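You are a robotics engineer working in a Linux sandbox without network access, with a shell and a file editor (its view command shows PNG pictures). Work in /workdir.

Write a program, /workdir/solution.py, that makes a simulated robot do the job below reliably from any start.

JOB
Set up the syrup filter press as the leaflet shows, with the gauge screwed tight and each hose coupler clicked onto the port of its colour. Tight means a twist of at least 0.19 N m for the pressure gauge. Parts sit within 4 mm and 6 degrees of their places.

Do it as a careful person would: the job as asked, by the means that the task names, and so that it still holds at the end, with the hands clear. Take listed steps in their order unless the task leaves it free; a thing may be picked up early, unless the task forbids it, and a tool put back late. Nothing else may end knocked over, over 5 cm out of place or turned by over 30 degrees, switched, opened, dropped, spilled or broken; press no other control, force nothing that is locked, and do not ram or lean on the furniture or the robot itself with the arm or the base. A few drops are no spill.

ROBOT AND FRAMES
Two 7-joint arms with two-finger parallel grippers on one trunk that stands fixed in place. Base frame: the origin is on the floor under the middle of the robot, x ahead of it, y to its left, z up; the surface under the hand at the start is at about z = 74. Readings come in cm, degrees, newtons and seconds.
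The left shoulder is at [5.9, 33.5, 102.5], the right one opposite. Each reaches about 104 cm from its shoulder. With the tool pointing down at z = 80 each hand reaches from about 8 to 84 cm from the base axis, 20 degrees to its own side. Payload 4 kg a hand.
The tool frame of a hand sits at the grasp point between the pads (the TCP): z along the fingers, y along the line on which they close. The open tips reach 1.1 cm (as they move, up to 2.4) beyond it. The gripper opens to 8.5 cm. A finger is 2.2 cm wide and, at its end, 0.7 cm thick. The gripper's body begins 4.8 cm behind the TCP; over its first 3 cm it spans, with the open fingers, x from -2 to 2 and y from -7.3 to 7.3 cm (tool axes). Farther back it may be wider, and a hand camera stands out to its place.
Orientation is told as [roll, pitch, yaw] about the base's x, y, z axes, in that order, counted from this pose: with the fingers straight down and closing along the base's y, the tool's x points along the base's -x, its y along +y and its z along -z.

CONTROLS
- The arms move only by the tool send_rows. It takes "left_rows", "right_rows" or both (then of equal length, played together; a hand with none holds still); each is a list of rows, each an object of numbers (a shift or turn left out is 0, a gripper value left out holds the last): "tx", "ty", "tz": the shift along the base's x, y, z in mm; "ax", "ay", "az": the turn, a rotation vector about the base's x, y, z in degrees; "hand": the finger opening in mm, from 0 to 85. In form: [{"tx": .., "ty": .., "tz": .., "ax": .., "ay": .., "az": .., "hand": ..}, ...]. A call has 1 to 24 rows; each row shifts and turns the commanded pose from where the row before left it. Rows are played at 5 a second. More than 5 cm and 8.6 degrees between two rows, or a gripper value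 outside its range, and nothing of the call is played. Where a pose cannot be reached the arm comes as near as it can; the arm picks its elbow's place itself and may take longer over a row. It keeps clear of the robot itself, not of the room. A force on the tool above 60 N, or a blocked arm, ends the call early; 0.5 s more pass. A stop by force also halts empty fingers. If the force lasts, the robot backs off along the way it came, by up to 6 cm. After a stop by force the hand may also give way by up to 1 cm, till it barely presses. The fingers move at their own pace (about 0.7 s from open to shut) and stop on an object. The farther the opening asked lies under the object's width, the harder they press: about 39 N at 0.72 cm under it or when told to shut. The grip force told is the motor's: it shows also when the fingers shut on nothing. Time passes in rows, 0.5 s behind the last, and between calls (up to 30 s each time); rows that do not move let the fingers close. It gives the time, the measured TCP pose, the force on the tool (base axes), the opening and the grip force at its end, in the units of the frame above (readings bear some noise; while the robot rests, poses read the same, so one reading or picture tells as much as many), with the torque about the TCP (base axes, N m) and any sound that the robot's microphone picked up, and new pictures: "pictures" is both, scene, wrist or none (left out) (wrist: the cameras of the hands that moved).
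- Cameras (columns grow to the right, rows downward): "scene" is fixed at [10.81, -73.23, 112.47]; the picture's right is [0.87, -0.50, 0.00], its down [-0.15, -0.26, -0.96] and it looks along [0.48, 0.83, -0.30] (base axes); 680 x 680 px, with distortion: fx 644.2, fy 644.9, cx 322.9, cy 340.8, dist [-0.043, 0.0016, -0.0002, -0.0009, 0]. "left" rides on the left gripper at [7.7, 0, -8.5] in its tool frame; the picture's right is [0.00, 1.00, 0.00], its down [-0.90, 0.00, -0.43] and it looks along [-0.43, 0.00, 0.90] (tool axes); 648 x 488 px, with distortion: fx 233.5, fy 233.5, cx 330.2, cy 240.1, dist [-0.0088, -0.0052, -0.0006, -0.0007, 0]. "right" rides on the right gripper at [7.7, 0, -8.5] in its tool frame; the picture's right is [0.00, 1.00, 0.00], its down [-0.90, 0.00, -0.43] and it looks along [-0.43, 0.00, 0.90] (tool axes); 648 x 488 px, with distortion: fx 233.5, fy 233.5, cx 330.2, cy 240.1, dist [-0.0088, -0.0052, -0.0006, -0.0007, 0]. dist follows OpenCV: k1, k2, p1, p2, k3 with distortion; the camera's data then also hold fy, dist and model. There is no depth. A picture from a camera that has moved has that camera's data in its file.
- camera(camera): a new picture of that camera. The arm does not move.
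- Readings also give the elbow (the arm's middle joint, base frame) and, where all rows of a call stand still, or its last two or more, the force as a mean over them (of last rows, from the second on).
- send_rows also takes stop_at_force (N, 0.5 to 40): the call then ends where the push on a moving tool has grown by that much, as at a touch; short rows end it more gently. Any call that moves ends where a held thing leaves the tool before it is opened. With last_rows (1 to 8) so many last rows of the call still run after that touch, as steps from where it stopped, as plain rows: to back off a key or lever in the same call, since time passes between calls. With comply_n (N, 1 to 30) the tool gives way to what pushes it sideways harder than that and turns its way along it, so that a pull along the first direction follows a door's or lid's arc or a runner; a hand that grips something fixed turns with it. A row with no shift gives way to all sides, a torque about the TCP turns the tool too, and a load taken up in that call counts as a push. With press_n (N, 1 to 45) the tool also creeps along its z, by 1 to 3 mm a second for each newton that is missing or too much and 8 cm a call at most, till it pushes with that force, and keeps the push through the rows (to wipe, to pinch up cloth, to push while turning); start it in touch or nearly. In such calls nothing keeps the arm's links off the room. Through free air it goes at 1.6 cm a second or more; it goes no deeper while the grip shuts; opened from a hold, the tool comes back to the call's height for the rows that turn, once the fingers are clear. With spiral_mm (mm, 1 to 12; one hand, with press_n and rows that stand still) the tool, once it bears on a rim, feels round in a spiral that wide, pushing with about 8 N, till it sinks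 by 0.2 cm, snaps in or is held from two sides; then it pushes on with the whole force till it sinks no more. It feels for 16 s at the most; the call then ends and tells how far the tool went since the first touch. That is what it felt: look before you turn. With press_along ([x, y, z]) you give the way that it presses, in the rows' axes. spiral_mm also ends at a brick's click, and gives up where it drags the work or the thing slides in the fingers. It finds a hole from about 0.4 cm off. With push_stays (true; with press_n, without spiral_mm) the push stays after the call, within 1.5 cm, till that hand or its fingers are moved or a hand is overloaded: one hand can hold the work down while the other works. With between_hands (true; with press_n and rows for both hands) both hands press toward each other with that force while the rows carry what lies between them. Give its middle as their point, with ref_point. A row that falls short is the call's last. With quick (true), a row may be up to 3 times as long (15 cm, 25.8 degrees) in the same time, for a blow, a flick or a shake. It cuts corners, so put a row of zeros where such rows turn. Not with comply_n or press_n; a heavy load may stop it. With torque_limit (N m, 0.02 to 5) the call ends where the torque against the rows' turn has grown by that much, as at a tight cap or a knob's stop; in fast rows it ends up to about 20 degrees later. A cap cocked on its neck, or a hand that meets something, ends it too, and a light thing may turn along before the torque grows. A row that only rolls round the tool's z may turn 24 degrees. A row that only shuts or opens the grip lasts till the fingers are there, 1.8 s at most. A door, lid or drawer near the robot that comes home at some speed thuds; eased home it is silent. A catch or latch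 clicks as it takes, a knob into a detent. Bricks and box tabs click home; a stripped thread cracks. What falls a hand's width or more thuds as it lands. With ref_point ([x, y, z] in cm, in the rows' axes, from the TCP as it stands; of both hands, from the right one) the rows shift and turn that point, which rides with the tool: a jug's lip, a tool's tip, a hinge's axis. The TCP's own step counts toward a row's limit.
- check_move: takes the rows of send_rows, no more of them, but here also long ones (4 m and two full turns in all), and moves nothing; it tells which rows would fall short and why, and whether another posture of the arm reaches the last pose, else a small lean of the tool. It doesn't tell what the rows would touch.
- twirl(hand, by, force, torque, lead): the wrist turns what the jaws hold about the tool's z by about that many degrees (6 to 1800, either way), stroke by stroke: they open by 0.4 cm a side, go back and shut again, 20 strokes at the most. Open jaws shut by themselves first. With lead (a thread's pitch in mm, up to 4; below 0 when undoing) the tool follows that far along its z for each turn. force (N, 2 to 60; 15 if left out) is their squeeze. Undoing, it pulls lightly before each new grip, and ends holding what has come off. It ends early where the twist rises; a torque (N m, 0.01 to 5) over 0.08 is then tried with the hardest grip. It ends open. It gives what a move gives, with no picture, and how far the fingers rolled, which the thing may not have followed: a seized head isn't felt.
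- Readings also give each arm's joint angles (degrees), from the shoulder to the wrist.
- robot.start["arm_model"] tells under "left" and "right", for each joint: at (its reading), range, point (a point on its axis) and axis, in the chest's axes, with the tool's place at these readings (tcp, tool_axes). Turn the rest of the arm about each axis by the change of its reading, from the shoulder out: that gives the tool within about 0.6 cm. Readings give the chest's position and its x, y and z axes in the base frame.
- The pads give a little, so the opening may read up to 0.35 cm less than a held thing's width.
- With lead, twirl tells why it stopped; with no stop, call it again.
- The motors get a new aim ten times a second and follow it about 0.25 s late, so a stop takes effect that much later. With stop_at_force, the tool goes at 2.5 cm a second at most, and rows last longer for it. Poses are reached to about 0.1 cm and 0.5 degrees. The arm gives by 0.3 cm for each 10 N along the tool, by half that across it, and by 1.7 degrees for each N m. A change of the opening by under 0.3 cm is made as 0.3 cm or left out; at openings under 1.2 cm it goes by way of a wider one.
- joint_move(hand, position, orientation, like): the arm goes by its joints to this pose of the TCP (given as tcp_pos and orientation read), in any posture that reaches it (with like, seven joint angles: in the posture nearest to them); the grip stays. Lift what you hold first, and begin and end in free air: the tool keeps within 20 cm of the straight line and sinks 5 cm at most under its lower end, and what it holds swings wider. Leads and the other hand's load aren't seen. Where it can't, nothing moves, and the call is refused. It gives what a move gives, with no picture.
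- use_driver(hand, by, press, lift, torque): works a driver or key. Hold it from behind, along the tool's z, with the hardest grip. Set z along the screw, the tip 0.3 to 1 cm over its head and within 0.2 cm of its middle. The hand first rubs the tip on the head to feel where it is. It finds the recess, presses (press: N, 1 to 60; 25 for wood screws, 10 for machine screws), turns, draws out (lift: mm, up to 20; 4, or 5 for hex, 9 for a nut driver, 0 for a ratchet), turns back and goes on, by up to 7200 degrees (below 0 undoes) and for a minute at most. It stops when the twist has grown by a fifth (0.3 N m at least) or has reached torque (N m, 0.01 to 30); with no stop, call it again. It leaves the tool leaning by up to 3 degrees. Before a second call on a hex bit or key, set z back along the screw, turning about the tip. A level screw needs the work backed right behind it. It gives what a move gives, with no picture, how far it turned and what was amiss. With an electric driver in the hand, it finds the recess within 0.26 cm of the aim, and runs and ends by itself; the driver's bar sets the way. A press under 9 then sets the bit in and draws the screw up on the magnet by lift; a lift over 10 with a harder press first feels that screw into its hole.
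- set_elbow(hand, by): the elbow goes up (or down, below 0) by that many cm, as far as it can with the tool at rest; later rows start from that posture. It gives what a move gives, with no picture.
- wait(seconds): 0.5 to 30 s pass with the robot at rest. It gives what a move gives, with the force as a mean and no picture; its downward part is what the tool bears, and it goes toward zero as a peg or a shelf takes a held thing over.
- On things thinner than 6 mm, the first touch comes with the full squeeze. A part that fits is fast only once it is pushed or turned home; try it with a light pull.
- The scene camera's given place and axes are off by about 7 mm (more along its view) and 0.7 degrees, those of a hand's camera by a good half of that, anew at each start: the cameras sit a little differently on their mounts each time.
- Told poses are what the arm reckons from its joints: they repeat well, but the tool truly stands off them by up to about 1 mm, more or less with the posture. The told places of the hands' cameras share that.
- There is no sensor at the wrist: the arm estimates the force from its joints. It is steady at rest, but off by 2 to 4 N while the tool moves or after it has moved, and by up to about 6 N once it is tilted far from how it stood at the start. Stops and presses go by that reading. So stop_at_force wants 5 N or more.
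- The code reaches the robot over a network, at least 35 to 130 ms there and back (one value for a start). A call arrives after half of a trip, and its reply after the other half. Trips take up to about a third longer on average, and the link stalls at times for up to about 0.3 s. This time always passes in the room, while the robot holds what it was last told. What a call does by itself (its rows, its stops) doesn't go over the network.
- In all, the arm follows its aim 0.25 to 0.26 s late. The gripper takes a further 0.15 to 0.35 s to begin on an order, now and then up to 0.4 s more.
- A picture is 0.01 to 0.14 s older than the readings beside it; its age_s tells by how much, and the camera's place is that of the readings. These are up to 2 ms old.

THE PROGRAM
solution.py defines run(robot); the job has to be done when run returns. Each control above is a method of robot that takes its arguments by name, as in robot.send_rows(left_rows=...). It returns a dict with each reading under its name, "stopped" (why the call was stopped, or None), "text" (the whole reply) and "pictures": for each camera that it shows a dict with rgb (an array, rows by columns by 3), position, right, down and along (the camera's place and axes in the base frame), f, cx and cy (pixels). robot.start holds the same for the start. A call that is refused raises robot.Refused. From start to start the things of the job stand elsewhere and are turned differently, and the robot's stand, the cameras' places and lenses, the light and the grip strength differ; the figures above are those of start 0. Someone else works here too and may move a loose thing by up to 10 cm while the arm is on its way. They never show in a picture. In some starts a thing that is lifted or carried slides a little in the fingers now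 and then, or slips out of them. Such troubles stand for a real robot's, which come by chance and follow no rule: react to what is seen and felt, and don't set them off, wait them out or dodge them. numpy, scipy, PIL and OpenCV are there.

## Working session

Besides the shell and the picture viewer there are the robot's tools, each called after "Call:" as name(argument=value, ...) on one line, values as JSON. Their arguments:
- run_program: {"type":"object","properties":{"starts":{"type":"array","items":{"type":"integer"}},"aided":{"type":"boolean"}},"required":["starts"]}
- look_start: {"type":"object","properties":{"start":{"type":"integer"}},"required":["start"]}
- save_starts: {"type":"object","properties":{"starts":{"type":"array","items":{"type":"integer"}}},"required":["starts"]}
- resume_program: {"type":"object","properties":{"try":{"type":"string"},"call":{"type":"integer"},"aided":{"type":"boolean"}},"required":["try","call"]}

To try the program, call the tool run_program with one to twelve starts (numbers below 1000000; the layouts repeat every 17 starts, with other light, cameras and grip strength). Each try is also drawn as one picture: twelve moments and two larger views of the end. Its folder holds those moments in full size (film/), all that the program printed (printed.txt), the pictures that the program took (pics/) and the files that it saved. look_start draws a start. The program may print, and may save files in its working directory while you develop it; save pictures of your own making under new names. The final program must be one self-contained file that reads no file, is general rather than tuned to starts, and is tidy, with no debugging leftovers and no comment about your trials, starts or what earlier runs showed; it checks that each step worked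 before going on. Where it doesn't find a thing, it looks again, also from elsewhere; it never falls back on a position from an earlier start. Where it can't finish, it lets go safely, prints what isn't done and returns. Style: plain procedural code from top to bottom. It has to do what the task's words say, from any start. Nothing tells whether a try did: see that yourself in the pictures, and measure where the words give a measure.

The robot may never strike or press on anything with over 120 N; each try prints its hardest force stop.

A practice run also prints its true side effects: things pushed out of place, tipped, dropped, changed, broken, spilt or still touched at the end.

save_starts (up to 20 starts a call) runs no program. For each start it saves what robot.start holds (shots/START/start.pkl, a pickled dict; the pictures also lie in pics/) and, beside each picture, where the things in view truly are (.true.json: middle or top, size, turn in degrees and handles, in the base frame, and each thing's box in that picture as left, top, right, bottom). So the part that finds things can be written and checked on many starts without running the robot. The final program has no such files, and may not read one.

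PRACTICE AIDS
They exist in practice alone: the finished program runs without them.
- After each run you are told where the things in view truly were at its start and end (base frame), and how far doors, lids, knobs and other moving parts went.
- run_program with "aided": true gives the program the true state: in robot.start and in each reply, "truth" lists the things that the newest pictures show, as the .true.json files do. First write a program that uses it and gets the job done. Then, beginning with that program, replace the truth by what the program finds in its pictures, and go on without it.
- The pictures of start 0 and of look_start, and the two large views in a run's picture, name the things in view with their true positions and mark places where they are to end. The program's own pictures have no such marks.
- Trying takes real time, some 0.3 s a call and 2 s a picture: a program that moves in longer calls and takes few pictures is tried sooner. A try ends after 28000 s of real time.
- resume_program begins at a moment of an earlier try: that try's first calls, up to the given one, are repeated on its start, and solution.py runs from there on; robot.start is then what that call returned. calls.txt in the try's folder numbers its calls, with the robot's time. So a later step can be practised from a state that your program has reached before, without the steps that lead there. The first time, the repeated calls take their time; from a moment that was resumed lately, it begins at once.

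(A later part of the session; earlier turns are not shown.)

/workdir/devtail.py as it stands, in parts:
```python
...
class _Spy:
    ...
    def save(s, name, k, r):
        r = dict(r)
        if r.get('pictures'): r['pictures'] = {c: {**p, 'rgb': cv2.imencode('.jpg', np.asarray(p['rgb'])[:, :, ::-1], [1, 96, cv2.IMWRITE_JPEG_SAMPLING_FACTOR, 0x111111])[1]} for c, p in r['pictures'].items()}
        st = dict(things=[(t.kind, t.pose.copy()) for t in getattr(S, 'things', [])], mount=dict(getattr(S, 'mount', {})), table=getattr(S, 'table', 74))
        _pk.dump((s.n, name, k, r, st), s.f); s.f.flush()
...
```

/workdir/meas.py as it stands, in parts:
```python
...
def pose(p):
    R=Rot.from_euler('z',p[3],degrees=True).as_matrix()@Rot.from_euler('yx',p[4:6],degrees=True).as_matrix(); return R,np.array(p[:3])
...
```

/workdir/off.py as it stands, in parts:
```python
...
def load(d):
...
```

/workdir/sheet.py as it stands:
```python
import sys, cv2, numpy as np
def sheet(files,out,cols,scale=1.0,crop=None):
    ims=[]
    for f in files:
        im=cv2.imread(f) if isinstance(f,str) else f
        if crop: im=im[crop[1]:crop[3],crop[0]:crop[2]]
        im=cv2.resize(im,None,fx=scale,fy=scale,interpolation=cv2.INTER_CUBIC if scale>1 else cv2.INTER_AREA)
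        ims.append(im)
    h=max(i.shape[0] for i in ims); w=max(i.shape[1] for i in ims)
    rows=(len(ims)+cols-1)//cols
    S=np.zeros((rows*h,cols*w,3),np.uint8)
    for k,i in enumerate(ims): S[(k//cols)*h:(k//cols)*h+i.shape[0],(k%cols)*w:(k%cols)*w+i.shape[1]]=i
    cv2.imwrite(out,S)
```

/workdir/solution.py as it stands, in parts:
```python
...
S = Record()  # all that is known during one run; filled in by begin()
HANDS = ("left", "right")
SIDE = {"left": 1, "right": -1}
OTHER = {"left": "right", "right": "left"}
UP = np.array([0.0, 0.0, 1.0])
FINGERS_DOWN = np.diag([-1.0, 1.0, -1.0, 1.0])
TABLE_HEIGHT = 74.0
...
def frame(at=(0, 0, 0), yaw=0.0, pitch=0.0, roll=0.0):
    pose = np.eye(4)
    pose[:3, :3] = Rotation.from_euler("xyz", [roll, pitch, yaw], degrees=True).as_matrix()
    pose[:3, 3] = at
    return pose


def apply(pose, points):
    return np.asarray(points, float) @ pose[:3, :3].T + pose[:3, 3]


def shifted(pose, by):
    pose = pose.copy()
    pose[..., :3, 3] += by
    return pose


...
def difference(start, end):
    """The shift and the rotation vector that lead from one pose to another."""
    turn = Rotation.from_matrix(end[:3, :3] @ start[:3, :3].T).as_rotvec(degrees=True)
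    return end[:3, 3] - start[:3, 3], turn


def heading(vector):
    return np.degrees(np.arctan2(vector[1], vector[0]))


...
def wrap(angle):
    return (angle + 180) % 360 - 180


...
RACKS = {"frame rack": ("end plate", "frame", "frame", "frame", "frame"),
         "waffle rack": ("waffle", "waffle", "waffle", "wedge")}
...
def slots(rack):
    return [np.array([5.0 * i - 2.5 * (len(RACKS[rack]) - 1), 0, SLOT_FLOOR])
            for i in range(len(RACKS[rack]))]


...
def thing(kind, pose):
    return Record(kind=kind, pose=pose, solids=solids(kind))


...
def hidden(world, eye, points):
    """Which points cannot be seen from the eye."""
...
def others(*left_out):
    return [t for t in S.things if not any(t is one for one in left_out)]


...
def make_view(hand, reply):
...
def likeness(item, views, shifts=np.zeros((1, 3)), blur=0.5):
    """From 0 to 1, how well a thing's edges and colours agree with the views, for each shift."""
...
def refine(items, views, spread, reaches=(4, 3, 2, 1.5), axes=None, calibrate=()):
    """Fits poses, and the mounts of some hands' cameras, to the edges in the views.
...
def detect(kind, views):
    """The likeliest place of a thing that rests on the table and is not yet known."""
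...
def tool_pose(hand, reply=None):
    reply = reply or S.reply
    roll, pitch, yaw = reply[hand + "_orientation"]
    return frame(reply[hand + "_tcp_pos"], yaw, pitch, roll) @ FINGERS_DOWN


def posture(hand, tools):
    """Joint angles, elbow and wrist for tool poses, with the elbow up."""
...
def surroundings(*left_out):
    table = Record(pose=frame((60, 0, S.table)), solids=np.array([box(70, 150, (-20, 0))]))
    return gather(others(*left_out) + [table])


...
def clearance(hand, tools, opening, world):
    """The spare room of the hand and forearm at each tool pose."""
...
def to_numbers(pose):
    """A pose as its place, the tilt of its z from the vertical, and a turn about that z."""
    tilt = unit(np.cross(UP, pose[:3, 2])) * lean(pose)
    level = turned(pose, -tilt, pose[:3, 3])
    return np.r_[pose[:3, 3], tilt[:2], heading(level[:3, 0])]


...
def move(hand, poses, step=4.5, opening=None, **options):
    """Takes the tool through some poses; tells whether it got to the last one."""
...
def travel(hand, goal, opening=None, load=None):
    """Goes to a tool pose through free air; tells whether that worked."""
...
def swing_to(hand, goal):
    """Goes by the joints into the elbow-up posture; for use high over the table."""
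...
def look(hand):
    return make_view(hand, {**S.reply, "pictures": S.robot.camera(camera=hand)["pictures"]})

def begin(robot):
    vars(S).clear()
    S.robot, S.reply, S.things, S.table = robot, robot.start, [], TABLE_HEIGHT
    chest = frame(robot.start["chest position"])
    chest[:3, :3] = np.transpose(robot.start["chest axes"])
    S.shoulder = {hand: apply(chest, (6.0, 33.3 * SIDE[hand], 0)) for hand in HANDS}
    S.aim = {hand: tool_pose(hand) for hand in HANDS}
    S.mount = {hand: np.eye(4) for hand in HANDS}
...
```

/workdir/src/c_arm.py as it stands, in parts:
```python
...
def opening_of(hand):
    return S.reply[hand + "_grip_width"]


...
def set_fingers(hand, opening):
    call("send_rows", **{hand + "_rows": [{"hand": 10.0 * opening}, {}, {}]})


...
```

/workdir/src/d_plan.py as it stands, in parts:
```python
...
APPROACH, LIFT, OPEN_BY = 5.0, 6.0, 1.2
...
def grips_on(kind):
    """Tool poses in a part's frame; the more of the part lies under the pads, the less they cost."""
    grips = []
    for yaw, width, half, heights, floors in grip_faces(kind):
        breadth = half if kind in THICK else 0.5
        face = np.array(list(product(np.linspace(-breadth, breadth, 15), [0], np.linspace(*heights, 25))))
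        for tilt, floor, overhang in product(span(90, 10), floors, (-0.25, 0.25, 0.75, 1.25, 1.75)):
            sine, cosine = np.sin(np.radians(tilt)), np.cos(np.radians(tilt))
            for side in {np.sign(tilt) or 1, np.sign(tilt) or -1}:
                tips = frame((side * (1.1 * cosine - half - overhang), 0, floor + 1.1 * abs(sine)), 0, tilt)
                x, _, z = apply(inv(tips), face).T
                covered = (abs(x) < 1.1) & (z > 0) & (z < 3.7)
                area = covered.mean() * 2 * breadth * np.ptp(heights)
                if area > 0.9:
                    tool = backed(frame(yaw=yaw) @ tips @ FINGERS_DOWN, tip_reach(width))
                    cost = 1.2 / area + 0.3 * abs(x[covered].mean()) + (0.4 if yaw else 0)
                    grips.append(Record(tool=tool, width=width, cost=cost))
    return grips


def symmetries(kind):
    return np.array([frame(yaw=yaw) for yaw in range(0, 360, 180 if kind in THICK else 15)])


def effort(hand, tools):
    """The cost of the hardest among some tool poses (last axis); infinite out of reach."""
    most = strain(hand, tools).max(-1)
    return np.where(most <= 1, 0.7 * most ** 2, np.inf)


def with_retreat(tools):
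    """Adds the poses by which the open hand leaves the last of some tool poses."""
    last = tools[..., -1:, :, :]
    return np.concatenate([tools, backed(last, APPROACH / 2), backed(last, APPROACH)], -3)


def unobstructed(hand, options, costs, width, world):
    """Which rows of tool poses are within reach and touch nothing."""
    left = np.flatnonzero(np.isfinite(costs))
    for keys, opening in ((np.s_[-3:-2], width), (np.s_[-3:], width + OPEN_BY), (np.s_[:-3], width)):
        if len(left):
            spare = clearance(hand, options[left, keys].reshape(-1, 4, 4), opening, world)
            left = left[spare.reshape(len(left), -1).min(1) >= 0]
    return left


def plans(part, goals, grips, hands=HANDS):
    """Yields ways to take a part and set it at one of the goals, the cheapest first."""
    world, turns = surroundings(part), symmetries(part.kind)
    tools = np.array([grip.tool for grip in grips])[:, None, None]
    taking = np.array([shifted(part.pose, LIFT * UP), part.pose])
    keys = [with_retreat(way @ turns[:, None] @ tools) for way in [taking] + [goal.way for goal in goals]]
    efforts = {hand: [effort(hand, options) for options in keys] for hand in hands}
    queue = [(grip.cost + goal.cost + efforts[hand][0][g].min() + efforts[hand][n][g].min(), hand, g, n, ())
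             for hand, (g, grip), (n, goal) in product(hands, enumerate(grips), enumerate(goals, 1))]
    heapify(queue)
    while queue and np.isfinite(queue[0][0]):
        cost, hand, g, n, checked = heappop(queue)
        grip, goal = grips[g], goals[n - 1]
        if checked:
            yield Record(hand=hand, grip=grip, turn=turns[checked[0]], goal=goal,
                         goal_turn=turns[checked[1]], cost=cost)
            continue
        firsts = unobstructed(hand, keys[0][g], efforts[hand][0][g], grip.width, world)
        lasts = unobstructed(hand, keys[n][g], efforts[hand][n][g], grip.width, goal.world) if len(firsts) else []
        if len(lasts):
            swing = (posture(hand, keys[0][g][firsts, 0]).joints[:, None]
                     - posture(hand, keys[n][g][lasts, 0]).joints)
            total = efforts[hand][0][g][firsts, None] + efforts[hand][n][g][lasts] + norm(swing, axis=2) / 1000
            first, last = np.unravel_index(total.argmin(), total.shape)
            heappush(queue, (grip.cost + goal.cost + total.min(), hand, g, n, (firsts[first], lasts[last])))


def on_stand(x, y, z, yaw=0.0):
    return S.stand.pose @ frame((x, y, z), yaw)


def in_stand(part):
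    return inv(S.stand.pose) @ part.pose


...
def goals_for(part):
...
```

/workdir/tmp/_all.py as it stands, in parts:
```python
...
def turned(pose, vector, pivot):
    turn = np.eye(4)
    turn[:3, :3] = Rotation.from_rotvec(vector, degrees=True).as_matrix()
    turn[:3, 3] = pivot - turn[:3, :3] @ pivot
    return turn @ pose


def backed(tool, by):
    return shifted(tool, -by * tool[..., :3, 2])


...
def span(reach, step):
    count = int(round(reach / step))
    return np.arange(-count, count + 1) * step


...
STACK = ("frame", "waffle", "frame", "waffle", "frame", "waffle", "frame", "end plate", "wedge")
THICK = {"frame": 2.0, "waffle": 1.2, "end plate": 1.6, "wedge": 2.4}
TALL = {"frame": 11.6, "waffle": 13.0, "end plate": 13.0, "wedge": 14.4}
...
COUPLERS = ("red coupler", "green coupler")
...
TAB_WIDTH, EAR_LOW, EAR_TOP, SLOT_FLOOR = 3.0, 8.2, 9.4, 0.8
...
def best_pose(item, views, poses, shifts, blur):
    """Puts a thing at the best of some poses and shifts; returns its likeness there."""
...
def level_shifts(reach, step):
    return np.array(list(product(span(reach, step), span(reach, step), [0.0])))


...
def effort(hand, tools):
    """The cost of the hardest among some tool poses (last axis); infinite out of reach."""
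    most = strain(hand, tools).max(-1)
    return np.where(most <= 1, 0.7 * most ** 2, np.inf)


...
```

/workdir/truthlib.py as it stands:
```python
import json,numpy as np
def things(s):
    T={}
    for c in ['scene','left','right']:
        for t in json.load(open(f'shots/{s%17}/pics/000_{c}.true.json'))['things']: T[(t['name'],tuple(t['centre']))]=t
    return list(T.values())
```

```bash
cd /workdir && cat > src/e_steps.py <<'EOF'


# ---------------------------------------------------------------- looking round

SURVEY_HEIGHT = 39.0


def begin(robot):
    vars(S).clear()
    S.robot, S.reply, S.things, S.stack, S.table = robot, robot.start, [], [], TABLE_HEIGHT
    chest = frame(robot.start["chest position"])
    chest[:3, :3] = np.transpose(robot.start["chest axes"])
    S.shoulder = {hand: apply(chest, (6.0, 33.3 * SIDE[hand], 0)) for hand in HANDS}
    S.aim = {hand: tool_pose(hand) for hand in HANDS}
    S.mount = {hand: np.eye(4) for hand in HANDS}
    S.parking = {}


def travel_to_any(hand, tools, costs, opening=None):
    """Goes to the cheapest of some tool poses that is free and can be reached."""
    swing = norm(posture(hand, tools).joints - posture(hand, S.aim[hand]).joints, axis=1)
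    costs = costs + effort(hand, tools[:, None]) + swing / 600
    order = [n for n in np.argsort(costs) if np.isfinite(costs[n])]
    world = surroundings()
    free = (n for n in order if clearance(hand, tools[n:n + 1], 8.5, world)[0] > 2.5)
    return any(travel(hand, tools[n], opening) for _, n in zip(range(3), free))


@lru_cache(None)
def attitudes():
    """Tool poses at the origin in many orientations, and the tilt of each."""
    choices = [(0, 0)] + list(product((15, 30, 45, 60), range(0, 360, 30)))
    tools = [frame(yaw=toward, pitch=tilt) @ frame(yaw=turn - toward) @ FINGERS_DOWN
             for tilt, toward in choices for turn in range(0, 360, 30)]
    return np.array(tools), np.repeat([tilt for tilt, _ in choices], 12)


def park(hand):
    """Takes a hand up and out to its own side."""
    if hand in S.parking and norm(S.aim[hand][:3, 3] - S.parking[hand]) < 1:
        return True
    tools, tilts = attitudes()
    places = [(32, S.stand.pose[1, 3] + SIDE[hand] * aside, S.table + 36) for aside in (44, 36, 28)]
    costs = np.concatenate([tilts / 60 + 0.4 * n for n in range(len(places))])
    if not travel_to_any(hand, np.vstack([shifted(tools, place) for place in places]), costs):
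        return False
    S.parking[hand] = S.aim[hand][:3, 3]
    return True


def view_of(hand, target, reach, turn=None):
    """A picture of a place from about some distance, or None; turn is the yaw wished for the hand."""
    tools, tilts = attitudes()
    tools = shifted(tools, target - tools[:, :3, :3] @ (3 - 0.1 * reach, 0, reach))
    world = surroundings()
    costs = tilts / 80 + [2.0 * hidden(world, apply(tool, (7.7, 0, -8.5)), target[None])[0] for tool in tools]
    if turn is not None:
        costs += abs(wrap(heading(tools[:, :3, 1].T) - 90 - turn)) / 60
    park(OTHER[hand])
    return look(hand) if travel_to_any(hand, tools, costs, 8.5) else None


def survey():
    """Finds the stand, the holders with their plates and the leaflet, and calibrates the cameras."""
    views = [make_view(hand, S.reply) for hand in HANDS]
    middle = np.mean([S.aim[hand][1, 3] for hand in HANDS]) + 7
    for hand in HANDS:
        rise = max(0, S.table + SURVEY_HEIGHT - S.aim[hand][2, 3])
        move(hand, [shifted(S.aim[hand], (-2, 0, rise))])
        swing_to(hand, frame((44, middle + 24 * SIDE[hand], S.table + SURVEY_HEIGHT), 180, 22) @ FINGERS_DOWN)
    views += [look(hand) for hand in HANDS]
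    for kind in ("stand", *RACKS):
        S.things.append(detect(kind, views))
    S.stand, *racks = S.things
    refine([S.stand, *racks], views, (0.7, 0.7, 0, 0, 0, 3), (14, 8, 5, 3, 2, 1.5), calibrate=HANDS)
    report('first', S.things, views)  # DEV
    leaflet = detect("leaflet", views)
    S.things += [leaflet, thing("plinth", frame((*leaflet.pose[:2, 3], S.table), heading(leaflet.pose[:3, 0])))]
    for hand, rack in zip(HANDS, sorted(racks, key=lambda rack: -rack.pose[1, 3])):
        between = 0.6 * rack.pose[:3, 3] + 0.4 * S.stand.pose[:3, 3]
        for target, turn in ((rack.pose[:3, 3], -90 * SIDE[hand]), (between, 90 * SIDE[hand])):
            views += filter(None, [view_of(hand, target + 16 * UP, 9, turn)])
    refine([S.stand, *racks], views, (0.7, 0.7, 0, 0, 0, 3), (8, 5, 3, 2, 1.5, 1.5), calibrate=HANDS)
    report('second', S.things[:4], views)  # DEV
    S.things = others(*racks)
    for rack in racks:
        S.things.append(thing(rack.kind.replace("rack", "holder"), rack.pose))
        S.things += [thing(kind, rack.pose @ frame(slot)) for kind, slot in zip(RACKS[rack.kind], slots(rack.kind))]
EOF
cat > src/y_dev.py <<'EOF'
def report(what, items, views):  # DEV
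    for item in items: print(what, item.kind, to_numbers(item.pose), 'like', likeness(item, views).round(2))  # DEV
    if len(views) > 3: print('   mounts', *[np.r_[difference(np.eye(4), S.mount[h])] for h in HANDS])  # DEV
EOF
cat > tmp/survey.py <<'EOF'
def run(robot):
    begin(robot)
    survey()
EOF
cat > build.sh <<'EOF'
#!/bin/bash
cd /workdir; cat src/*.py $@ devtail.py > solution.py; python -m py_compile solution.py
EOF
chmod +x build.sh; ./build.sh tmp/survey.py
```

```text
(no output)
```

Call:
run_program(starts=[0,4], aided=true)

```text
start 0: the program ran to its end; ended at 58 s after 24 calls; force stops 0; side effects: none; picture: runs/007_start0/film.png
truly, at the start (base frame, cm): filter press stand middle [54.9, 4.0, 87.5], turned -85.0 degrees; filter frame middle [48.2, 39.8, 80.6], turned -62.0 degrees; waffle plate middle [56.5, -16.6, 81.3], turned -82.0 degrees; filter frame middle [50.6, 35.4, 80.6], turned -62.0 degrees; waffle plate middle [57.2, -21.6, 81.3], turned -82.0 degrees; filter frame middle [52.9, 30.9, 80.6], turned -62.0 degrees; waffle plate middle [57.9, -26.5, 81.3], turned -82.0 degrees; filter frame middle [55.3, 26.5, 80.6], turned -62.0 degrees; end plate middle [45.8, 44.2, 81.3], turned -62.0 degrees; closing wedge middle [58.7, -31.5, 82.0], turned -82.0 degrees; pressure gauge middle [40.0, 14.1, 75.5], turned -29.0 degrees; hose coupler middle [39.5, 0.8, 75.1], turned 104.0 degrees; hose coupler middle [45.7, -26.5, 75.1], turned -92.0 degrees; press leaflet middle [74.6, 5.9, 95.3], turned -87.0 degrees; slotted holder middle [57.6, -24.0, 76.5], turned -82.0 degrees; slotted holder middle [50.6, 35.4, 76.5], turned -62.0 degrees
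truly, at the end (base frame, cm): filter press stand middle [54.9, 4.0, 87.5], turned -85.0 degrees; filter frame middle [48.2, 39.8, 80.6], turned -62.0 degrees; waffle plate middle [56.5, -16.6, 81.3], turned -82.0 degrees; filter frame middle [50.6, 35.4, 80.6], turned -62.0 degrees; waffle plate middle [57.2, -21.6, 81.3], turned -82.0 degrees; filter frame middle [52.9, 30.9, 80.6], turned -62.0 degrees; waffle plate middle [57.9, -26.5, 81.3], turned -82.0 degrees; filter frame middle [55.3, 26.5, 80.6], turned -62.0 degrees; end plate middle [45.8, 44.2, 81.3], turned -62.0 degrees; closing wedge middle [58.7, -31.5, 82.0], turned -82.0 degrees; pressure gauge middle [40.0, 14.1, 75.5], turned -29.0 degrees; hose coupler middle [39.5, 0.8, 75.1], turned 104.0 degrees; hose coupler middle [45.7, -26.5, 75.1], turned -92.0 degrees; slotted holder middle [57.6, -24.0, 76.5], turned -82.0 degrees; press leaflet middle [74.6, 5.9, 95.3], turned -87.0 degrees; slotted holder middle [50.6, 35.4, 76.5], turned -62.0 degrees

start 4: the program ran to its end; ended at 58 s after 24 calls; force stops 0; side effects: none; picture: runs/007_start4/film.png
truly, at the start (base frame, cm): filter press stand middle [67.6, 4.9, 87.5], turned 112.0 degrees; filter frame middle [76.3, 42.9, 80.6], turned -95.0 degrees; waffle plate middle [72.7, -20.7, 81.3], turned -95.0 degrees; filter frame middle [76.0, 37.9, 80.6], turned -95.0 degrees; waffle plate middle [72.3, -25.7, 81.3], turned -95.0 degrees; filter frame middle [75.6, 32.9, 80.6], turned -95.0 degrees; waffle plate middle [71.8, -30.7, 81.3], turned -95.0 degrees; filter frame middle [75.2, 27.9, 80.6], turned -95.0 degrees; end plate middle [76.7, 47.8, 81.3], turned -95.0 degrees; closing wedge middle [71.4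, -35.6, 82.0], turned -95.0 degrees; pressure gauge middle [63.2, 36.7, 75.5], turned -105.0 degrees; hose coupler middle [56.4, -36.9, 75.1], turned -94.0 degrees; hose coupler middle [57.8, -21.8, 75.1], turned 133.0 degrees; slotted holder middle [72.1, -28.2, 76.5], turned -95.0 degrees
truly, at the end (base frame, cm): filter press stand middle [67.6, 4.9, 87.5], turned 112.0 degrees; filter frame middle [76.3, 42.9, 80.6], turned -95.0 degrees; waffle plate middle [72.7, -20.7, 81.3], turned -95.0 degrees; filter frame middle [76.0, 37.9, 80.6], turned -95.0 degrees; waffle plate middle [72.3, -25.7, 81.3], turned -95.0 degrees; filter frame middle [75.6, 32.9, 80.6], turned -95.0 degrees; waffle plate middle [71.8, -30.7, 81.3], turned -95.0 degrees; filter frame middle [75.2, 27.9, 80.6], turned -95.0 degrees; end plate middle [76.7, 47.8, 81.3], turned -95.0 degrees; closing wedge middle [71.4, -35.6, 82.0], turned -95.0 degrees; pressure gauge middle [63.2, 36.7, 75.5], turned -105.0 degrees; hose coupler middle [56.4, -36.9, 75.1], turned -94.0 degrees; hose coupler middle [57.8, -21.8, 75.1], turned 133.0 degrees; slotted holder middle [72.1, -28.2, 76.5], turned -95.0 degrees; press leaflet middle [92.7, 1.3, 95.3], turned -93.0 degrees
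```

```bash
cd /workdir && for d in runs/007*; do echo == $d; grep -v '^ *$' $d/printed.txt | grep -v '^   #'; done; grep '^   #' runs/007_start4/printed.txt | cut -c1-170 | tail -14; python -c "
from sheet import sheet; import glob
sheet([f for f in sorted(glob.glob('runs/007_start0/pics/*.png')) if '000_' not in f],'tmp/s.png',3)"
```

```text
== runs/007_start0
first stand [ 54.94   3.92  74.     0.    -0.   -84.62] like [0.69]
first frame rack [ 50.47  35.41  74.     0.     0.   -61.77] like [0.66]
first waffle rack [ 57.59 -23.97  74.    -0.    -0.   -81.58] like [0.64]
   mounts [-0.26 -0.26  0.07 -0.36  0.07  0.32] [-0.16  0.04 -0.61 -0.05 -0.35 -0.46]
second stand [ 54.95   3.89  74.     0.    -0.   -84.63] like [0.7]
second frame rack [ 50.47  35.37  74.     0.     0.   -61.77] like [0.68]
second waffle rack [ 57.59 -23.97  74.    -0.    -0.   -81.55] like [0.66]
second leaflet [65.06  5.46 82.4  -1.64 29.96  3.13] like [0.82]
   mounts [-0.28 -0.29  0.11 -0.39  0.09  0.33] [-0.19  0.01 -0.6  -0.09 -0.33 -0.44]
cpu 6 wall 50
== runs/007_start4
first stand [ 67.59   5.    74.     0.    -0.   112.46] like [0.7]
first frame rack [ 75.96  38.01  74.     0.     0.   -94.31] like [0.69]
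first waffle rack [ 72.17 -28.22  74.    -0.    -0.   -95.05] like [0.63]
   mounts [ 0.27  0.32 -0.07  0.01 -0.11  0.08] [-0.03  0.22  0.41 -0.34  0.22 -0.26]
second stand [ 67.59   4.91  74.    -0.    -0.   112.36] like [0.68]
second frame rack [ 75.96  37.92  74.     0.     0.   -94.51] like [0.7]
second waffle rack [ 72.1  -28.27  74.    -0.    -0.   -95.17] like [0.65]
second leaflet [83.32  3.3  82.4   1.39 29.97 -2.65] like [0.62]
   mounts [ 0.25  0.27 -0.03 -0.02 -0.09  0.21] [-0.04  0.16  0.5  -0.4   0.22 -0.18]
cpu 6 wall 50
   #5 camera left
   #6 camera right
   #8 29.0 send_ r  [31.91, -39.04, 109.95] [-0.1, -0.2, 149.9] F [0.0, 1.2, 0.5] T [-0.12, -0.05, 0.07] w 8.52 q [4, -7, 15, 103, 2, 84, -19]
   #10 33.3 send_ l  [73.58, 35.86, 98.5] [14.9, -0.2, -90.1] F [-1.1, -0.5, -2.1] T [0.18, -0.17, 0.2] w 8.52 q [5, 43, 19, 57, -16, 67, -79]
   #11 camera left
   #13 36.8 send_ l  [71.97, 31.46, 98.67] [0.0, 15.0, 179.7] F [0.8, 2.1, -0.4] T [-0.31, 0.15, -0.04] w 8.52 q [1, 40, 0, 61, 1, 64, -1]
   #14 40.2 send_ l  [70.21, 27.02, 98.75] [-15.0, -0.3, 90.0] F [-0.1, 1.7, -2.3] T [-0.01, 0.0, -0.1] w 8.52 q [-4, 40, -20, 64, 17, 64, 74]
   #15 camera left
   #17 45.5 send_ l  [31.93, 49.01, 110.15] [-0.1, 0.3, 120.3] F [-0.6, 0.2, -2.3] T [-0.03, -0.1, 0.18] w 8.52 q [-40, -1, -8, 97, 0, 84, 92]
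   #19 50.3 send_ r  [69.76, -26.06, 98.68] [-14.8, 0.0, 89.9] F [-0.7, 0.1, -0.6] T [-0.03, -0.13, 0.07] w 8.52 q [16, 38, 17, 66, -11, 63, -90]
   #20 camera right
   #22 54.1 send_ r  [68.86, -21.52, 98.76] [0.2, 14.8, 180.0] F [-0.3, 0.6, -0.2] T [-0.19, -0.19, 0.01] w 8.52 q [10, 38, -3, 66, 6, 62, -14]
   #23 57.4 send_ r  [67.88, -16.92, 98.67] [15.0, 0.0, -89.9] F [0.8, 0.7, -0.6] T [-0.13, -0.02, 0.0] w 8.52 q [5, 40, -22, 65, 22, 64, 62]
   #24 camera right
```

View /workdir/tmp/s.png

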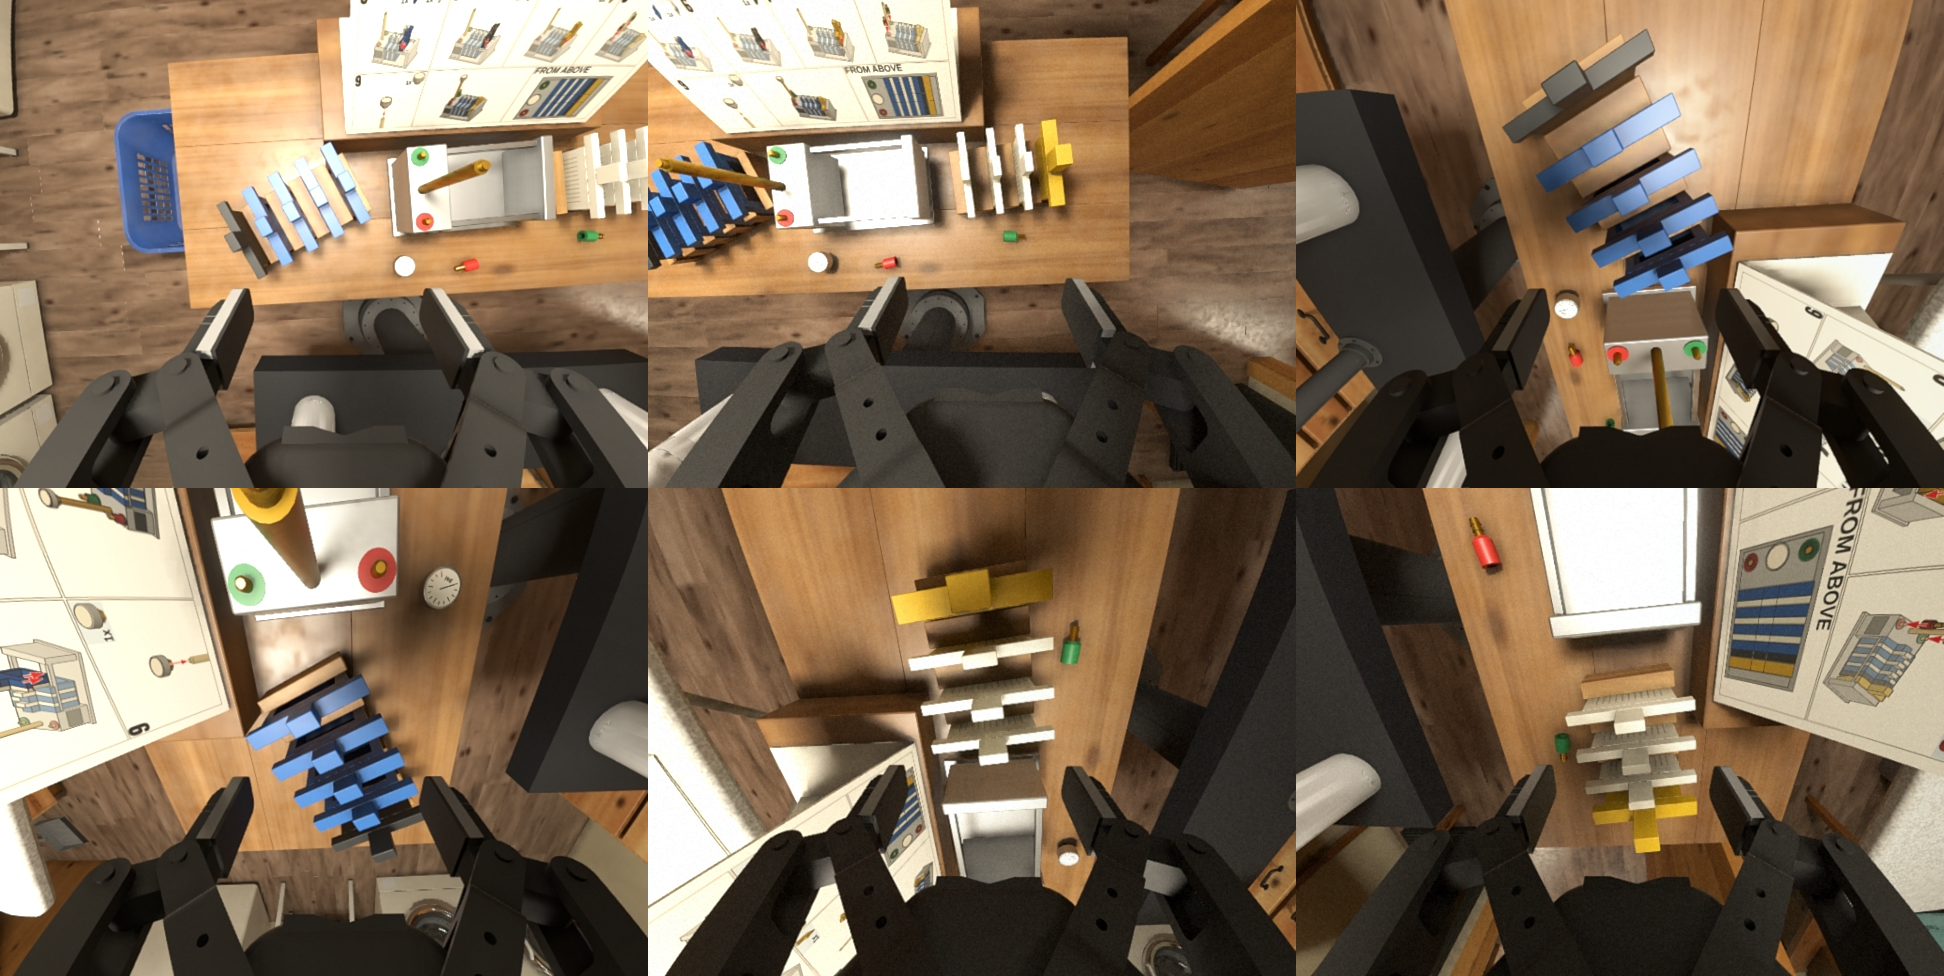

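```bash
cd /workdir && python - <<'EOF'
p='src/d_plan.py'; s=open(p).read()
s=s.replace('''def effort(hand, tools):''','''def effort(hand, tools, slack=0.0):''').replace("np.where(most <= 1,","np.where(most <= 1 + slack / 2,")
s=s.replace("def unobstructed(hand, options, costs, width, world):","def unobstructed(hand, options, costs, width, world, slack=0.0):").replace(".min(1) >= 0]",".min(1) >= -slack]")
s=s.replace('''def plans(part, goals, grips, hands=HANDS):
    """Yields ways to take a part and set it at one of the goals, the cheapest first."""
    world, turns = surroundings(part), symmetries(part.kind)''','''def plans(part, goals):
    """Yields ways to take a part and set it at one of the goals, the cheapest first."""
    world, turns, grips = surroundings(part), symmetries(part.kind), grips_on(part.kind)''').replace("for hand in hands}","for hand in HANDS}").replace("product(hands,","product(HANDS,")
s=s.replace('''def on_stand(''','''def deliveries(hand, part, goals):
    """Yields goals for a held part, each with the tool poses that take it there."""
    now = tool_pose(hand)
    for slack in (0.1, 0.25, 0.45):
        found = []
        for goal in goals:
            keys = with_retreat(goal.way @ symmetries(part.kind)[:, None] @ inv(part.pose) @ now)
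            swing = norm(posture(hand, keys[:, 0]).joints - posture(hand, now).joints, axis=1)
            costs = goal.cost + effort(hand, keys, slack) + np.sqrt(swing) / 25
            found += [(costs[n], goal, keys[n, :-2])
                      for n in unobstructed(hand, keys, costs, opening_of(hand), goal.world, slack)]
        for _, goal, tools in sorted(found, key=lambda one: one[0])[:2]:
            yield goal, tools


def on_stand(''')
s=s.replace("cost = 1.2 / area + 0.3 * abs(x[covered].mean()) + (0.4 if yaw else 0)",
"cost = 1.2 / area + 0.3 * abs(x[covered].mean()) + (0.4 if yaw else 0) + ((tilt - 10) / 130) ** 2")
open(p,'w').write(s)
p='src/e_steps.py'; s=open(p).read()
a=s.index("        between = 0.6"); b=s.index("    refine([S.stand, *racks], views, (0.7, 0.7, 0, 0, 0, 3), (8")
s=s[:a]+"        views += filter(None, [view_of(hand, rack.pose[:3, 3] + 16 * UP, 9, -90 * SIDE[hand])])\n"+s[b:]
s=s.replace("for hand, rack in zip(HANDS, sorted(racks, key=lambda rack: -rack.pose[1, 3])):","for hand, rack in zip(HANDS[::-1], sorted(racks, key=lambda rack: rack.pose[1, 3])):")
s=s.replace("S.parking = {}","S.parking, S.fitted = {}, []")
open(p,'w').write(s)
p='devtail.py'; s=open(p).read()
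s=s.replace("        r = dict(r)\n","        r = dict(r)\n        if r.get('truth') and r.get('pictures'): _T[:] = r['truth']['things'] if isinstance(r['truth'], dict) and 'things' in r['truth'] else r['truth']\n")
open(p,'w').write(s)
EOF
cat > src/f_steps.py <<'EOF'


# ---------------------------------------------------------------- close looks

SURE = 0.2


def track(part, view):
    """Fits a resting part to a close view; tells whether it is about where it was expected."""
    pivot = part.pose[:3, 3]
    yaws = span(12 if part.kind in COUPLERS else 3, 3)
    best_pose(part, [view], [turned(part.pose, yaw * UP, pivot) for yaw in yaws], level_shifts(0.7, 0.1), 1.0)
    refine([part], [view], (0.3, 0.3, 0, 0, 0, 3), (3, 2, 1.5))
    report('track', [part], [view])  # DEV
    return likeness(part, [view])[0] > SURE


def track_stand(view):
    """Fits the stand to a view, and takes along what is on it."""
    before = S.stand.pose
    refine([S.stand], [view], (0.15, 0.15, 0, 0, 0, 0.7), (5, 3, 2, 1.5))
    for part in S.stack + S.fitted:
        part.pose = S.stand.pose @ inv(before) @ part.pose
    report('stand', [S.stand], [view])  # DEV


def track_held(hand, part, view):
    """Finds how a part sits between the pads."""
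    tool = tool_pose(hand)
    was = part.pose  # DEV
    pivot = apply(tool, (0, 0, 1.2))
    poses = [turned(part.pose, angle * tool[:3, 1], pivot) for angle in span(16, 2)]
    slides = level_shifts(1.0, 0.1)[:, [0, 2, 1]] @ tool[:3, :3].T
    best_pose(part, [view], poses, slides, 1.0)
    refine([part], [view], (0.3, 0.1, 0.3, 1, 4, 1), (4, 3, 2), shifted(tool, pivot - tool[:3, 3]))
    print('held moved', *[tool[:3, :3].T @ v for v in difference(was, part.pose)])  # DEV
    report('held', [part], [view])  # DEV


# ---------------------------------------------------------------- taking and bringing

def holding(hand):
    return opening_of(hand) > 0.6 and S.reply[hand + "_grip_force"] > 8


def carry(hand, part, tools, step=0.6, **options):
    held = inv(tool_pose(hand)) @ part.pose
    arrived = move(hand, tools, step, **options)
    part.pose = tool_pose(hand) @ held
    return arrived


def let_go(hand):
    set_fingers(hand, min(opening_of(hand) + OPEN_BY - 0.2, 8.5))
    move(hand, [backed(S.aim[hand], APPROACH)], 1.0)


def pick_up(part, goals):
    """Takes a part by a grip that suits the goals and lifts it; returns the hand, or None."""
    for _, plan in zip(range(5), plans(part, goals)):
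        hand, grip = plan.hand, plan.turn @ plan.grip.tool
        print('PLAN', part.kind, describe(plan))  # DEV
        park(OTHER[hand])
        if travel(hand, backed(part.pose @ grip, APPROACH), plan.grip.width + OPEN_BY):
            break
    else:
        return None
    if not track(part, look(hand)):
        return None
    tool = part.pose @ grip
    if not move(hand, [backed(tool, APPROACH - 1), tool], 0.5, stop_at_force=10):
        move(hand, [backed(tool, APPROACH)], 1.0)
        return None
    set_fingers(hand, 0)
    if abs(opening_of(hand) - plan.grip.width) > 0.45:
        set_fingers(hand, plan.grip.width + OPEN_BY)
        move(hand, [backed(tool, APPROACH)], 1.0)
        return None
    carry(hand, part, [shifted(tool, LIFT * UP)], 1.0)
    return hand if holding(hand) else None


def bring_over(hand, part, make_goals):
    """Carries a part over its goal and lines it up by sight; returns the goal and the tool's way in."""
    for attempt in range(5):
        for goal, tools in deliveries(hand, part, make_goals(part)):
            shift, turn = difference(tool_pose(hand), tools[0])
            if attempt and norm(shift) < 0.8 and norm(turn) < 4:
                return goal, tools
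            if travel(hand, tools[0], load=part) or not holding(hand):
                break
        else:
            break
        if not holding(hand):
            break
        view = look(hand)
        track_held(hand, part, view)
        track_stand(view)
    return None, None


# ---------------------------------------------------------------- plates

def hang_plate(part):
    hand = pick_up(part, goals_for(part))
    if not hand:
        return False
    goal, tools = bring_over(hand, part, goals_for)
    if not goal:
        return False
    carry(hand, part, tools[:2], stop_at_force=8) and carry(hand, part, tools[2:], 0.3, stop_at_force=8)
    let_go(hand)
    view = look(hand)
    track_stand(view)
    S.stack.append(part)
    refine([part], [view], (0.3, 0.3, 0.3, 2, 2, 2), (4, 3, 2, 1.5), part.pose @ frame((0, 0, EAR_LOW)))
    report('placed', S.stack, [view])  # DEV
    return True
EOF
cat > src/y_dev.py <<'EOF'
_T = []
_NAMES = {'frame': 'filter frame', 'waffle': 'waffle plate', 'end plate': 'end plate', 'wedge': 'closing wedge', 'gauge': 'pressure gauge', 'red coupler': 'hose coupler', 'green coupler': 'hose coupler', 'stand': 'filter press stand', 'frame rack': 'slotted holder', 'waffle rack': 'slotted holder'}
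def report(what, items, views):
    for item in items:
        h = TALL.get(item.kind) or {'gauge': 3.07, 'stand': 27.0}.get(item.kind, 5 if 'rack' in item.kind else 4.58)
        c = apply(item.pose, (0, 0, h / 2))
        ts = [t for t in _T if t['name'] == _NAMES.get(item.kind)]
        t = min(ts, key=lambda t: norm(c - t['centre'])) if ts else None
        rel = to_numbers(in_stand(item) @ frame((0, 0, EAR_LOW if item.kind in THICK else 0))) if what == 'placed' else np.r_[c, to_numbers(item.pose)[3:]]
        if what != 'placed' or item is items[-1]:
            print(what, item.kind, rel, 'like', likeness(item, views)[0].round(2), *(['err', (c - t['centre']).round(2), 'true yaw', t['yaw'], 'tilt', t['tilt']] if t else []))
    if len(views) > 3: print('   mounts', *[np.r_[difference(np.eye(4), S.mount[h])] for h in HANDS])
def describe(p):
    g=p.grip.tool; T=abs(g[0,1])>0.5
    tilt=np.degrees(np.arctan2(-g[1 if T else 0,2],-g[2,2]))
    return f"{p.hand[0]}{'T' if T else 'W'}{tilt:.0f}{'g%.0f'%p.goal.gap if getattr(p.goal,'gap',0) else ''}:{p.cost:.1f}"
EOF
cat > tmp/main.py <<'EOF'
def run(robot):
    begin(robot)
    survey()
    for kind in STACK:
        part = min([t for t in others(*S.stack) if t.kind == kind], key=lambda t: norm(t.pose[:3, 3] - S.stand.pose[:3, 3]))
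        if not hang_plate(part):
            print('FAILED', kind); return
    for hand in HANDS: park(hand)
EOF
python - <<'EOF'
from off import *
L=load('007_start0'); print(type(L[5][3]['truth']), str(L[5][3]['truth'])[:600])
EOF
./build.sh tmp/main.py
```

```text
<class 'list'> [{'name': 'filter press stand', 'centre': [54.9, 4.0, 87.5], 'size': [25.7, 16.0, 27.0], 'yaw': -85.0, 'tilt': 0, 'foot_top_z': [74.0, 100.9]}, {'name': 'filter frame', 'centre': [48.2, 39.8, 80.6], 'size': [2.0, 14.4, 11.6], 'yaw': -62.0, 'tilt': 0, 'foot_top_z': [74.8, 86.4]}, {'name': 'waffle plate', 'centre': [56.5, -16.6, 81.3], 'size': [1.2, 14.4, 13.0], 'yaw': -82.0, 'tilt': 0, 'foot_top_z': [74.8, 87.8]}, {'name': 'filter frame', 'centre': [50.6, 35.4, 80.6], 'size': [2.0, 14.4, 11.6], 'yaw': -62.0, 'tilt': 0, 'foot_top_z': [74.8, 86.4]}, {'name': 'waffle plate', 'centre': [57.2, -21.6
```

Call:
run_program(starts=[0], aided=true)

```text
start 0: the program ran to its end; ended at 393 s after 180 calls; force stops 0; side effects: none; picture: runs/008_start0/film.png
truly, at the start (base frame, cm): filter press stand middle [54.9, 4.0, 87.5], turned -85.0 degrees; filter frame middle [48.2, 39.8, 80.6], turned -62.0 degrees; waffle plate middle [56.5, -16.6, 81.3], turned -82.0 degrees; filter frame middle [50.6, 35.4, 80.6], turned -62.0 degrees; waffle plate middle [57.2, -21.6, 81.3], turned -82.0 degrees; filter frame middle [52.9, 30.9, 80.6], turned -62.0 degrees; waffle plate middle [57.9, -26.5, 81.3], turned -82.0 degrees; filter frame middle [55.3, 26.5, 80.6], turned -62.0 degrees; end plate middle [45.8, 44.2, 81.3], turned -62.0 degrees; closing wedge middle [58.7, -31.5, 82.0], turned -82.0 degrees; pressure gauge middle [40.0, 14.1, 75.5], turned -29.0 degrees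; hose coupler middle [39.5, 0.8, 75.1], turned 104.0 degrees; hose coupler middle [45.7, -26.5, 75.1], turned -92.0 degrees; press leaflet middle [74.6, 5.9, 95.3], turned -87.0 degrees; slotted holder middle [57.6, -24.0, 76.5], turned -82.0 degrees; slotted holder middle [50.6, 35.4, 76.5], turned -62.0 degrees
truly, at the end (base frame, cm): filter press stand middle [54.9, 4.0, 87.5], turned -85.0 degrees; filter frame middle [55.4, -1.0, 81.8], turned -85.0 degrees; waffle plate middle [54.8, 7.0, 82.5], turned -85.0 degrees; filter frame middle [55.1, 2.2, 81.8], turned -85.0 degrees; waffle plate middle [55.0, 3.8, 82.5], turned -85.0 degrees; filter frame middle [54.8, 5.4, 81.8], turned -85.0 degrees; waffle plate middle [55.3, 0.6, 82.5], turned -85.0 degrees; filter frame middle [54.5, 8.6, 81.8], turned -85.0 degrees; end plate middle [55.6, -2.8, 82.5], turned -85.0 degrees; closing wedge middle [55.8, -4.9, 83.2], turned -85.0 degrees; pressure gauge middle [40.0, 14.1, 75.5], turned -29.0 degrees; hose coupler middle [39.5, 0.8, 75.1], turned 104.0 degrees; hose coupler middle [45.7, -26.5, 75.1], turned -92.0 degrees; slotted holder middle [50.6, 35.4, 76.5], turned -62.0 degrees
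```

```bash
cd /workdir && d=runs/008_start0; grep -v '^ *$' $d/printed.txt | grep -v '^   #' | tail -n +9 | sed 's/  */ /g' | grep -v '^stand'; grep '^   #' $d/printed.txt | cut -c1-200 | tail -16
```

```text
 mounts [-0.27 -0.37 0.07 -0.5 0.08 0.36] [-0.18 -0.01 -0.6 -0.11 -0.34 -0.45]
PLAN frame lW-10:0.4
track frame [ 55.22 26.5 80.6 0. 0. -61.84] like 0.8 err [-0.08 0. 0. ] true yaw -62.0 tilt 0
held moved [ 0.14 -0.02 -0.01] [0.07 0.71 0.14]
held frame [ 54.69 7.84 91.88 -1.01 -0.03 -85.07] like 0.78 err [-0.01 -0.06 -0.02] true yaw -85.0 tilt 0
placed frame [-4.71 0. 10.16 0.13 -0.35 0.1 ] like 0.72 err [-0. -0.03 -0.04] true yaw -85.0 tilt 0
PLAN waffle rW-0:0.8
track waffle [ 56.43 -16.57 81.3 -0. -0. -81.49] like 0.67 err [-0.07 0.03 -0. ] true yaw -82.0 tilt 0
held moved [-0.01 0.08 0.02] [-0.19 0.02 -0.07]
held waffle [ 54.69 6.29 94.68 -0.22 -0.03 -84.62] like 0.59 err [-0.01 0.09 -0.02] true yaw -85.0 tilt 0
placed waffle [-3.14 0.07 10.08 0.01 -0.28 -0.08] like 0.68 err [-0.1 0.09 -0.12] true yaw -85.0 tilt 0
PLAN frame lW-0:0.5
track frame [ 52.89 30.87 80.6 0. 0. -61.7 ] like 0.64 err [-0.01 -0.03 0. ] true yaw -62.0 tilt 0
held moved [ 0.12 0.09 -0.01] [-0.31 0.92 -0.04]
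held frame [ 54.76 4.78 95.35 -1.14 0.11 -84.76] like 0.7 err [-0.04 -0.02 -0.05] true yaw -85.0 tilt 0
placed frame [-1.47 -0.07 10.2 -0.27 -0.14 -0.29] like 0.68 err [-0.11 0. 0. ] true yaw -85.0 tilt 0
PLAN waffle rW-0:0.7
track waffle [ 57.18 -21.51 81.3 -0. -0. -81.46] like 0.63 err [-0.02 0.09 -0. ] true yaw -82.0 tilt 0
held moved [-0.06 0.01 0.02] [-0. -0.4 -0.02]
held waffle [ 54.98 3.02 96.09 0.31 -0.07 -84.54] like 0.54 err [-0.02 0.12 -0.01] true yaw -85.0 tilt 0
placed waffle [ 0.05 -0.01 10.07 -0.01 -0.28 -0.04] like 0.62 err [-0.1 0.07 -0.13] true yaw -85.0 tilt 0
PLAN frame lW-0:0.5
track frame [ 50.51 35.3 80.6 0. 0. -61.73] like 0.62 err [-0.09 -0.1 0. ] true yaw -62.0 tilt 0
held moved [ 0.11 -0.08 0.01] [0.22 0.79 0.13]
held frame [ 55.29 1.69 95.34 -0.76 -0.38 -85.16] like 0.69 err [-0.01 -0.01 0.04] true yaw -85.0 tilt 0
placed frame [ 1.76 -0.01 10.21 -0.11 -0.02 0.04] like 0.7 err [-0.03 -0. 0.01] true yaw -85.0 tilt 0
PLAN waffle rW-0:0.6
track waffle [ 57.9 -26.48 81.3 -0. -0. -81.5 ] like 0.64 err [-0. 0.02 -0. ] true yaw -82.0 tilt 0
held moved [-0.1 0.08 0.02] [-0.21 -0.47 -0.15]
held waffle [ 55.17 -0.07 95.99 0.42 0.55 -84.26] like 0.53 err [-0.03 0.03 -0.01] true yaw -85.0 tilt 0
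placed waffle [ 3.34 0. 10.06 -0.08 -0.34 -0.18] like 0.63 err [-0.08 0.09 -0.14] true yaw -85.0 tilt 0
PLAN frame lW-0:0.6
track frame [ 48.11 39.8 80.6 0. -0. -62.01] like 0.57 err [-0.09 0. 0. ] true yaw -62.0 tilt 0
held moved [ 0.06 -0.11 0.03] [0.44 0.36 0.14]
held frame [ 55.42 -1.6 95.34 0.03 0.35 -84.95] like 0.67 err [0.02 0.1 0.04] true yaw -85.0 tilt 0
placed frame [ 4.77 0.01 10.23 0.03 -0.58 0.25] like 0.74 err [-0.05 0.09 0.03] true yaw -84.0 tilt 0
PLAN end plate lW30:0.5
track end plate [ 45.84 44.09 81.3 0. -0. -61.85] like 0.7 err [ 0.04 -0.11 0. ] true yaw -62.0 tilt 0
held moved [ 0.08 -0.04 -0.03] [ 0.28 0.81 -0.11]
held end plate [ 55.56 -3.43 96.18 -0.88 -0.36 -84.27] like 0.52 err [-0.04 -0.03 0.08] true yaw -84.0 tilt 0
placed end plate [ 6.74 -0.06 10.21 0.78 -1.37 -0.42] like 0.59 err [-0.09 -0.07 0.01] true yaw -85.0 tilt 0
PLAN wedge rW-0:0.2
track wedge [ 58.72 -31.42 82. -0. -0. -81.57] like 0.73 err [ 0.02 0.08 -0. ] true yaw -82.0 tilt 0
held moved [0.21 0.07 0. ] [-0.25 1.48 -0.12]
held wedge [ 55.72 -4.91 96.77 1.5 -0.12 -84.64] like 0.53 err [ 0.02 0.09 -0.03] true yaw -85.0 tilt 0
placed wedge [ 8.95 0.12 10.1 0.22 0.01 0.45] like 0.69 err [ 0.13 -0.07 -0.1 ] true yaw -85.0 tilt 0
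cpu 12 wall 371
   #162 354.1 send_ l  [32.04, 47.97, 110.02] [0.1, 0.3, 119.8] F [-0.3, 0.2, 1.5] T [-0.17, -0.07, 0.15] w 4.06 q [-58, -1, -26, 97, -1, 84, 92]
   #164 358.6 send_ r  [45.37, -35.69, 100.76] [-0.2, 0.1, 168.9] F [-0.9, 0.2, -0.6] T [-0.42, -0.19, 0.09] w 4.33 q [32, 17, 48, 99, -14, 70, 8]
   #165 362.8 send_ r  [58.66, -31.53, 91.82] [-0.5, 0.1, -81.6] F [-1.6, -0.4, 0.0] T [-0.08, -0.51, -0.05] w 4.33 q [11, 36, 17, 81, -11, 65, 106]
   #166 camera right
   #167 365.9 send_ r {'stop_at_force': 10} [58.73, -31.55, 86.81] [0.2, 0.1, -81.6] F [-1.5, 0.3, -0.7] T [0.1, -0.24, 0.14] w 4.33 q [12, 39, 17, 85, -13, 57, 107]
   #168 367.6 send_ r  [58.73, -31.55, 86.85] [0.3, 0.1, -81.6] F [-2.0, 0.1, -0.8] T [0.14, -0.3, 0.14] w 3.0 q [12, 39, 17, 85, -13, 57, 107]
   #169 369.6 send_ r  [58.73, -31.63, 92.88] [0.3, 0.1, -81.6] F [0.6, 1.4, -1.6] T [-0.33, -0.02, 0.01] w 3.0 q [11, 35, 17, 80, -11, 66, 106]
   #171 373.8 send_ r  [55.69, -5.07, 101.63] [0.3, 0.1, -84.8] F [0.4, -0.9, -2.4] T [-0.04, -0.11, 0.1] w 3.0 q [38, 38, 18, 59, -11, 84, 73]
   #172 camera right
   #173 377.8 send_ r {'stop_at_force': 8} [55.78, -4.89, 94.51] [0.1, -1.1, -84.8] F [-0.9, 0.3, -2.1] T [-0.36, -0.23, -0.01] w 3.0 q [38, 41, 17, 67, -10, 74, 73]
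   #174 381.3 send_ r {'stop_at_force': 8} [55.82, -4.94, 88.06] [0.2, -1.0, -84.8] F [1.1, -0.1, -2.0] T [0.13, 0.14, -0.03] w 3.0 q [39, 44, 17, 73, -12, 65, 74]
   #175 382.8 send_ r {'stop_at_force': 8} [55.85, -4.91, 88.06] [0.2, -1.2, -84.8] F [-0.2, -1.5, 2.3] T [0.19, -0.29, -0.23] w 3.0 q [39, 44, 17, 73, -12, 65, 74]
   #176 385.2 send_ r  [55.84, -4.92, 88.05] [0.2, -1.2, -84.8] F [0.8, -0.2, -1.1] T [0.06, 0.01, -0.12] w 4.02 q [39, 44, 17, 73, -12, 65, 74]
   #177 387.1 send_ r  [55.84, -4.81, 92.78] [0.2, -1.1, -84.8] F [0.9, 0.2, -1.0] T [-0.1, 0.14, 0.03] w 4.02 q [38, 42, 17, 69, -10, 72, 73]
   #178 camera right
   #180 392.8 send_ r  [31.93, -40.16, 109.95] [0.1, -0.1, -120.1] F [-0.3, 0.5, -1.1] T [-0.24, -0.15, 0.06] w 4.02 q [23, -8, 33, 103, 5, 84, 69]
```

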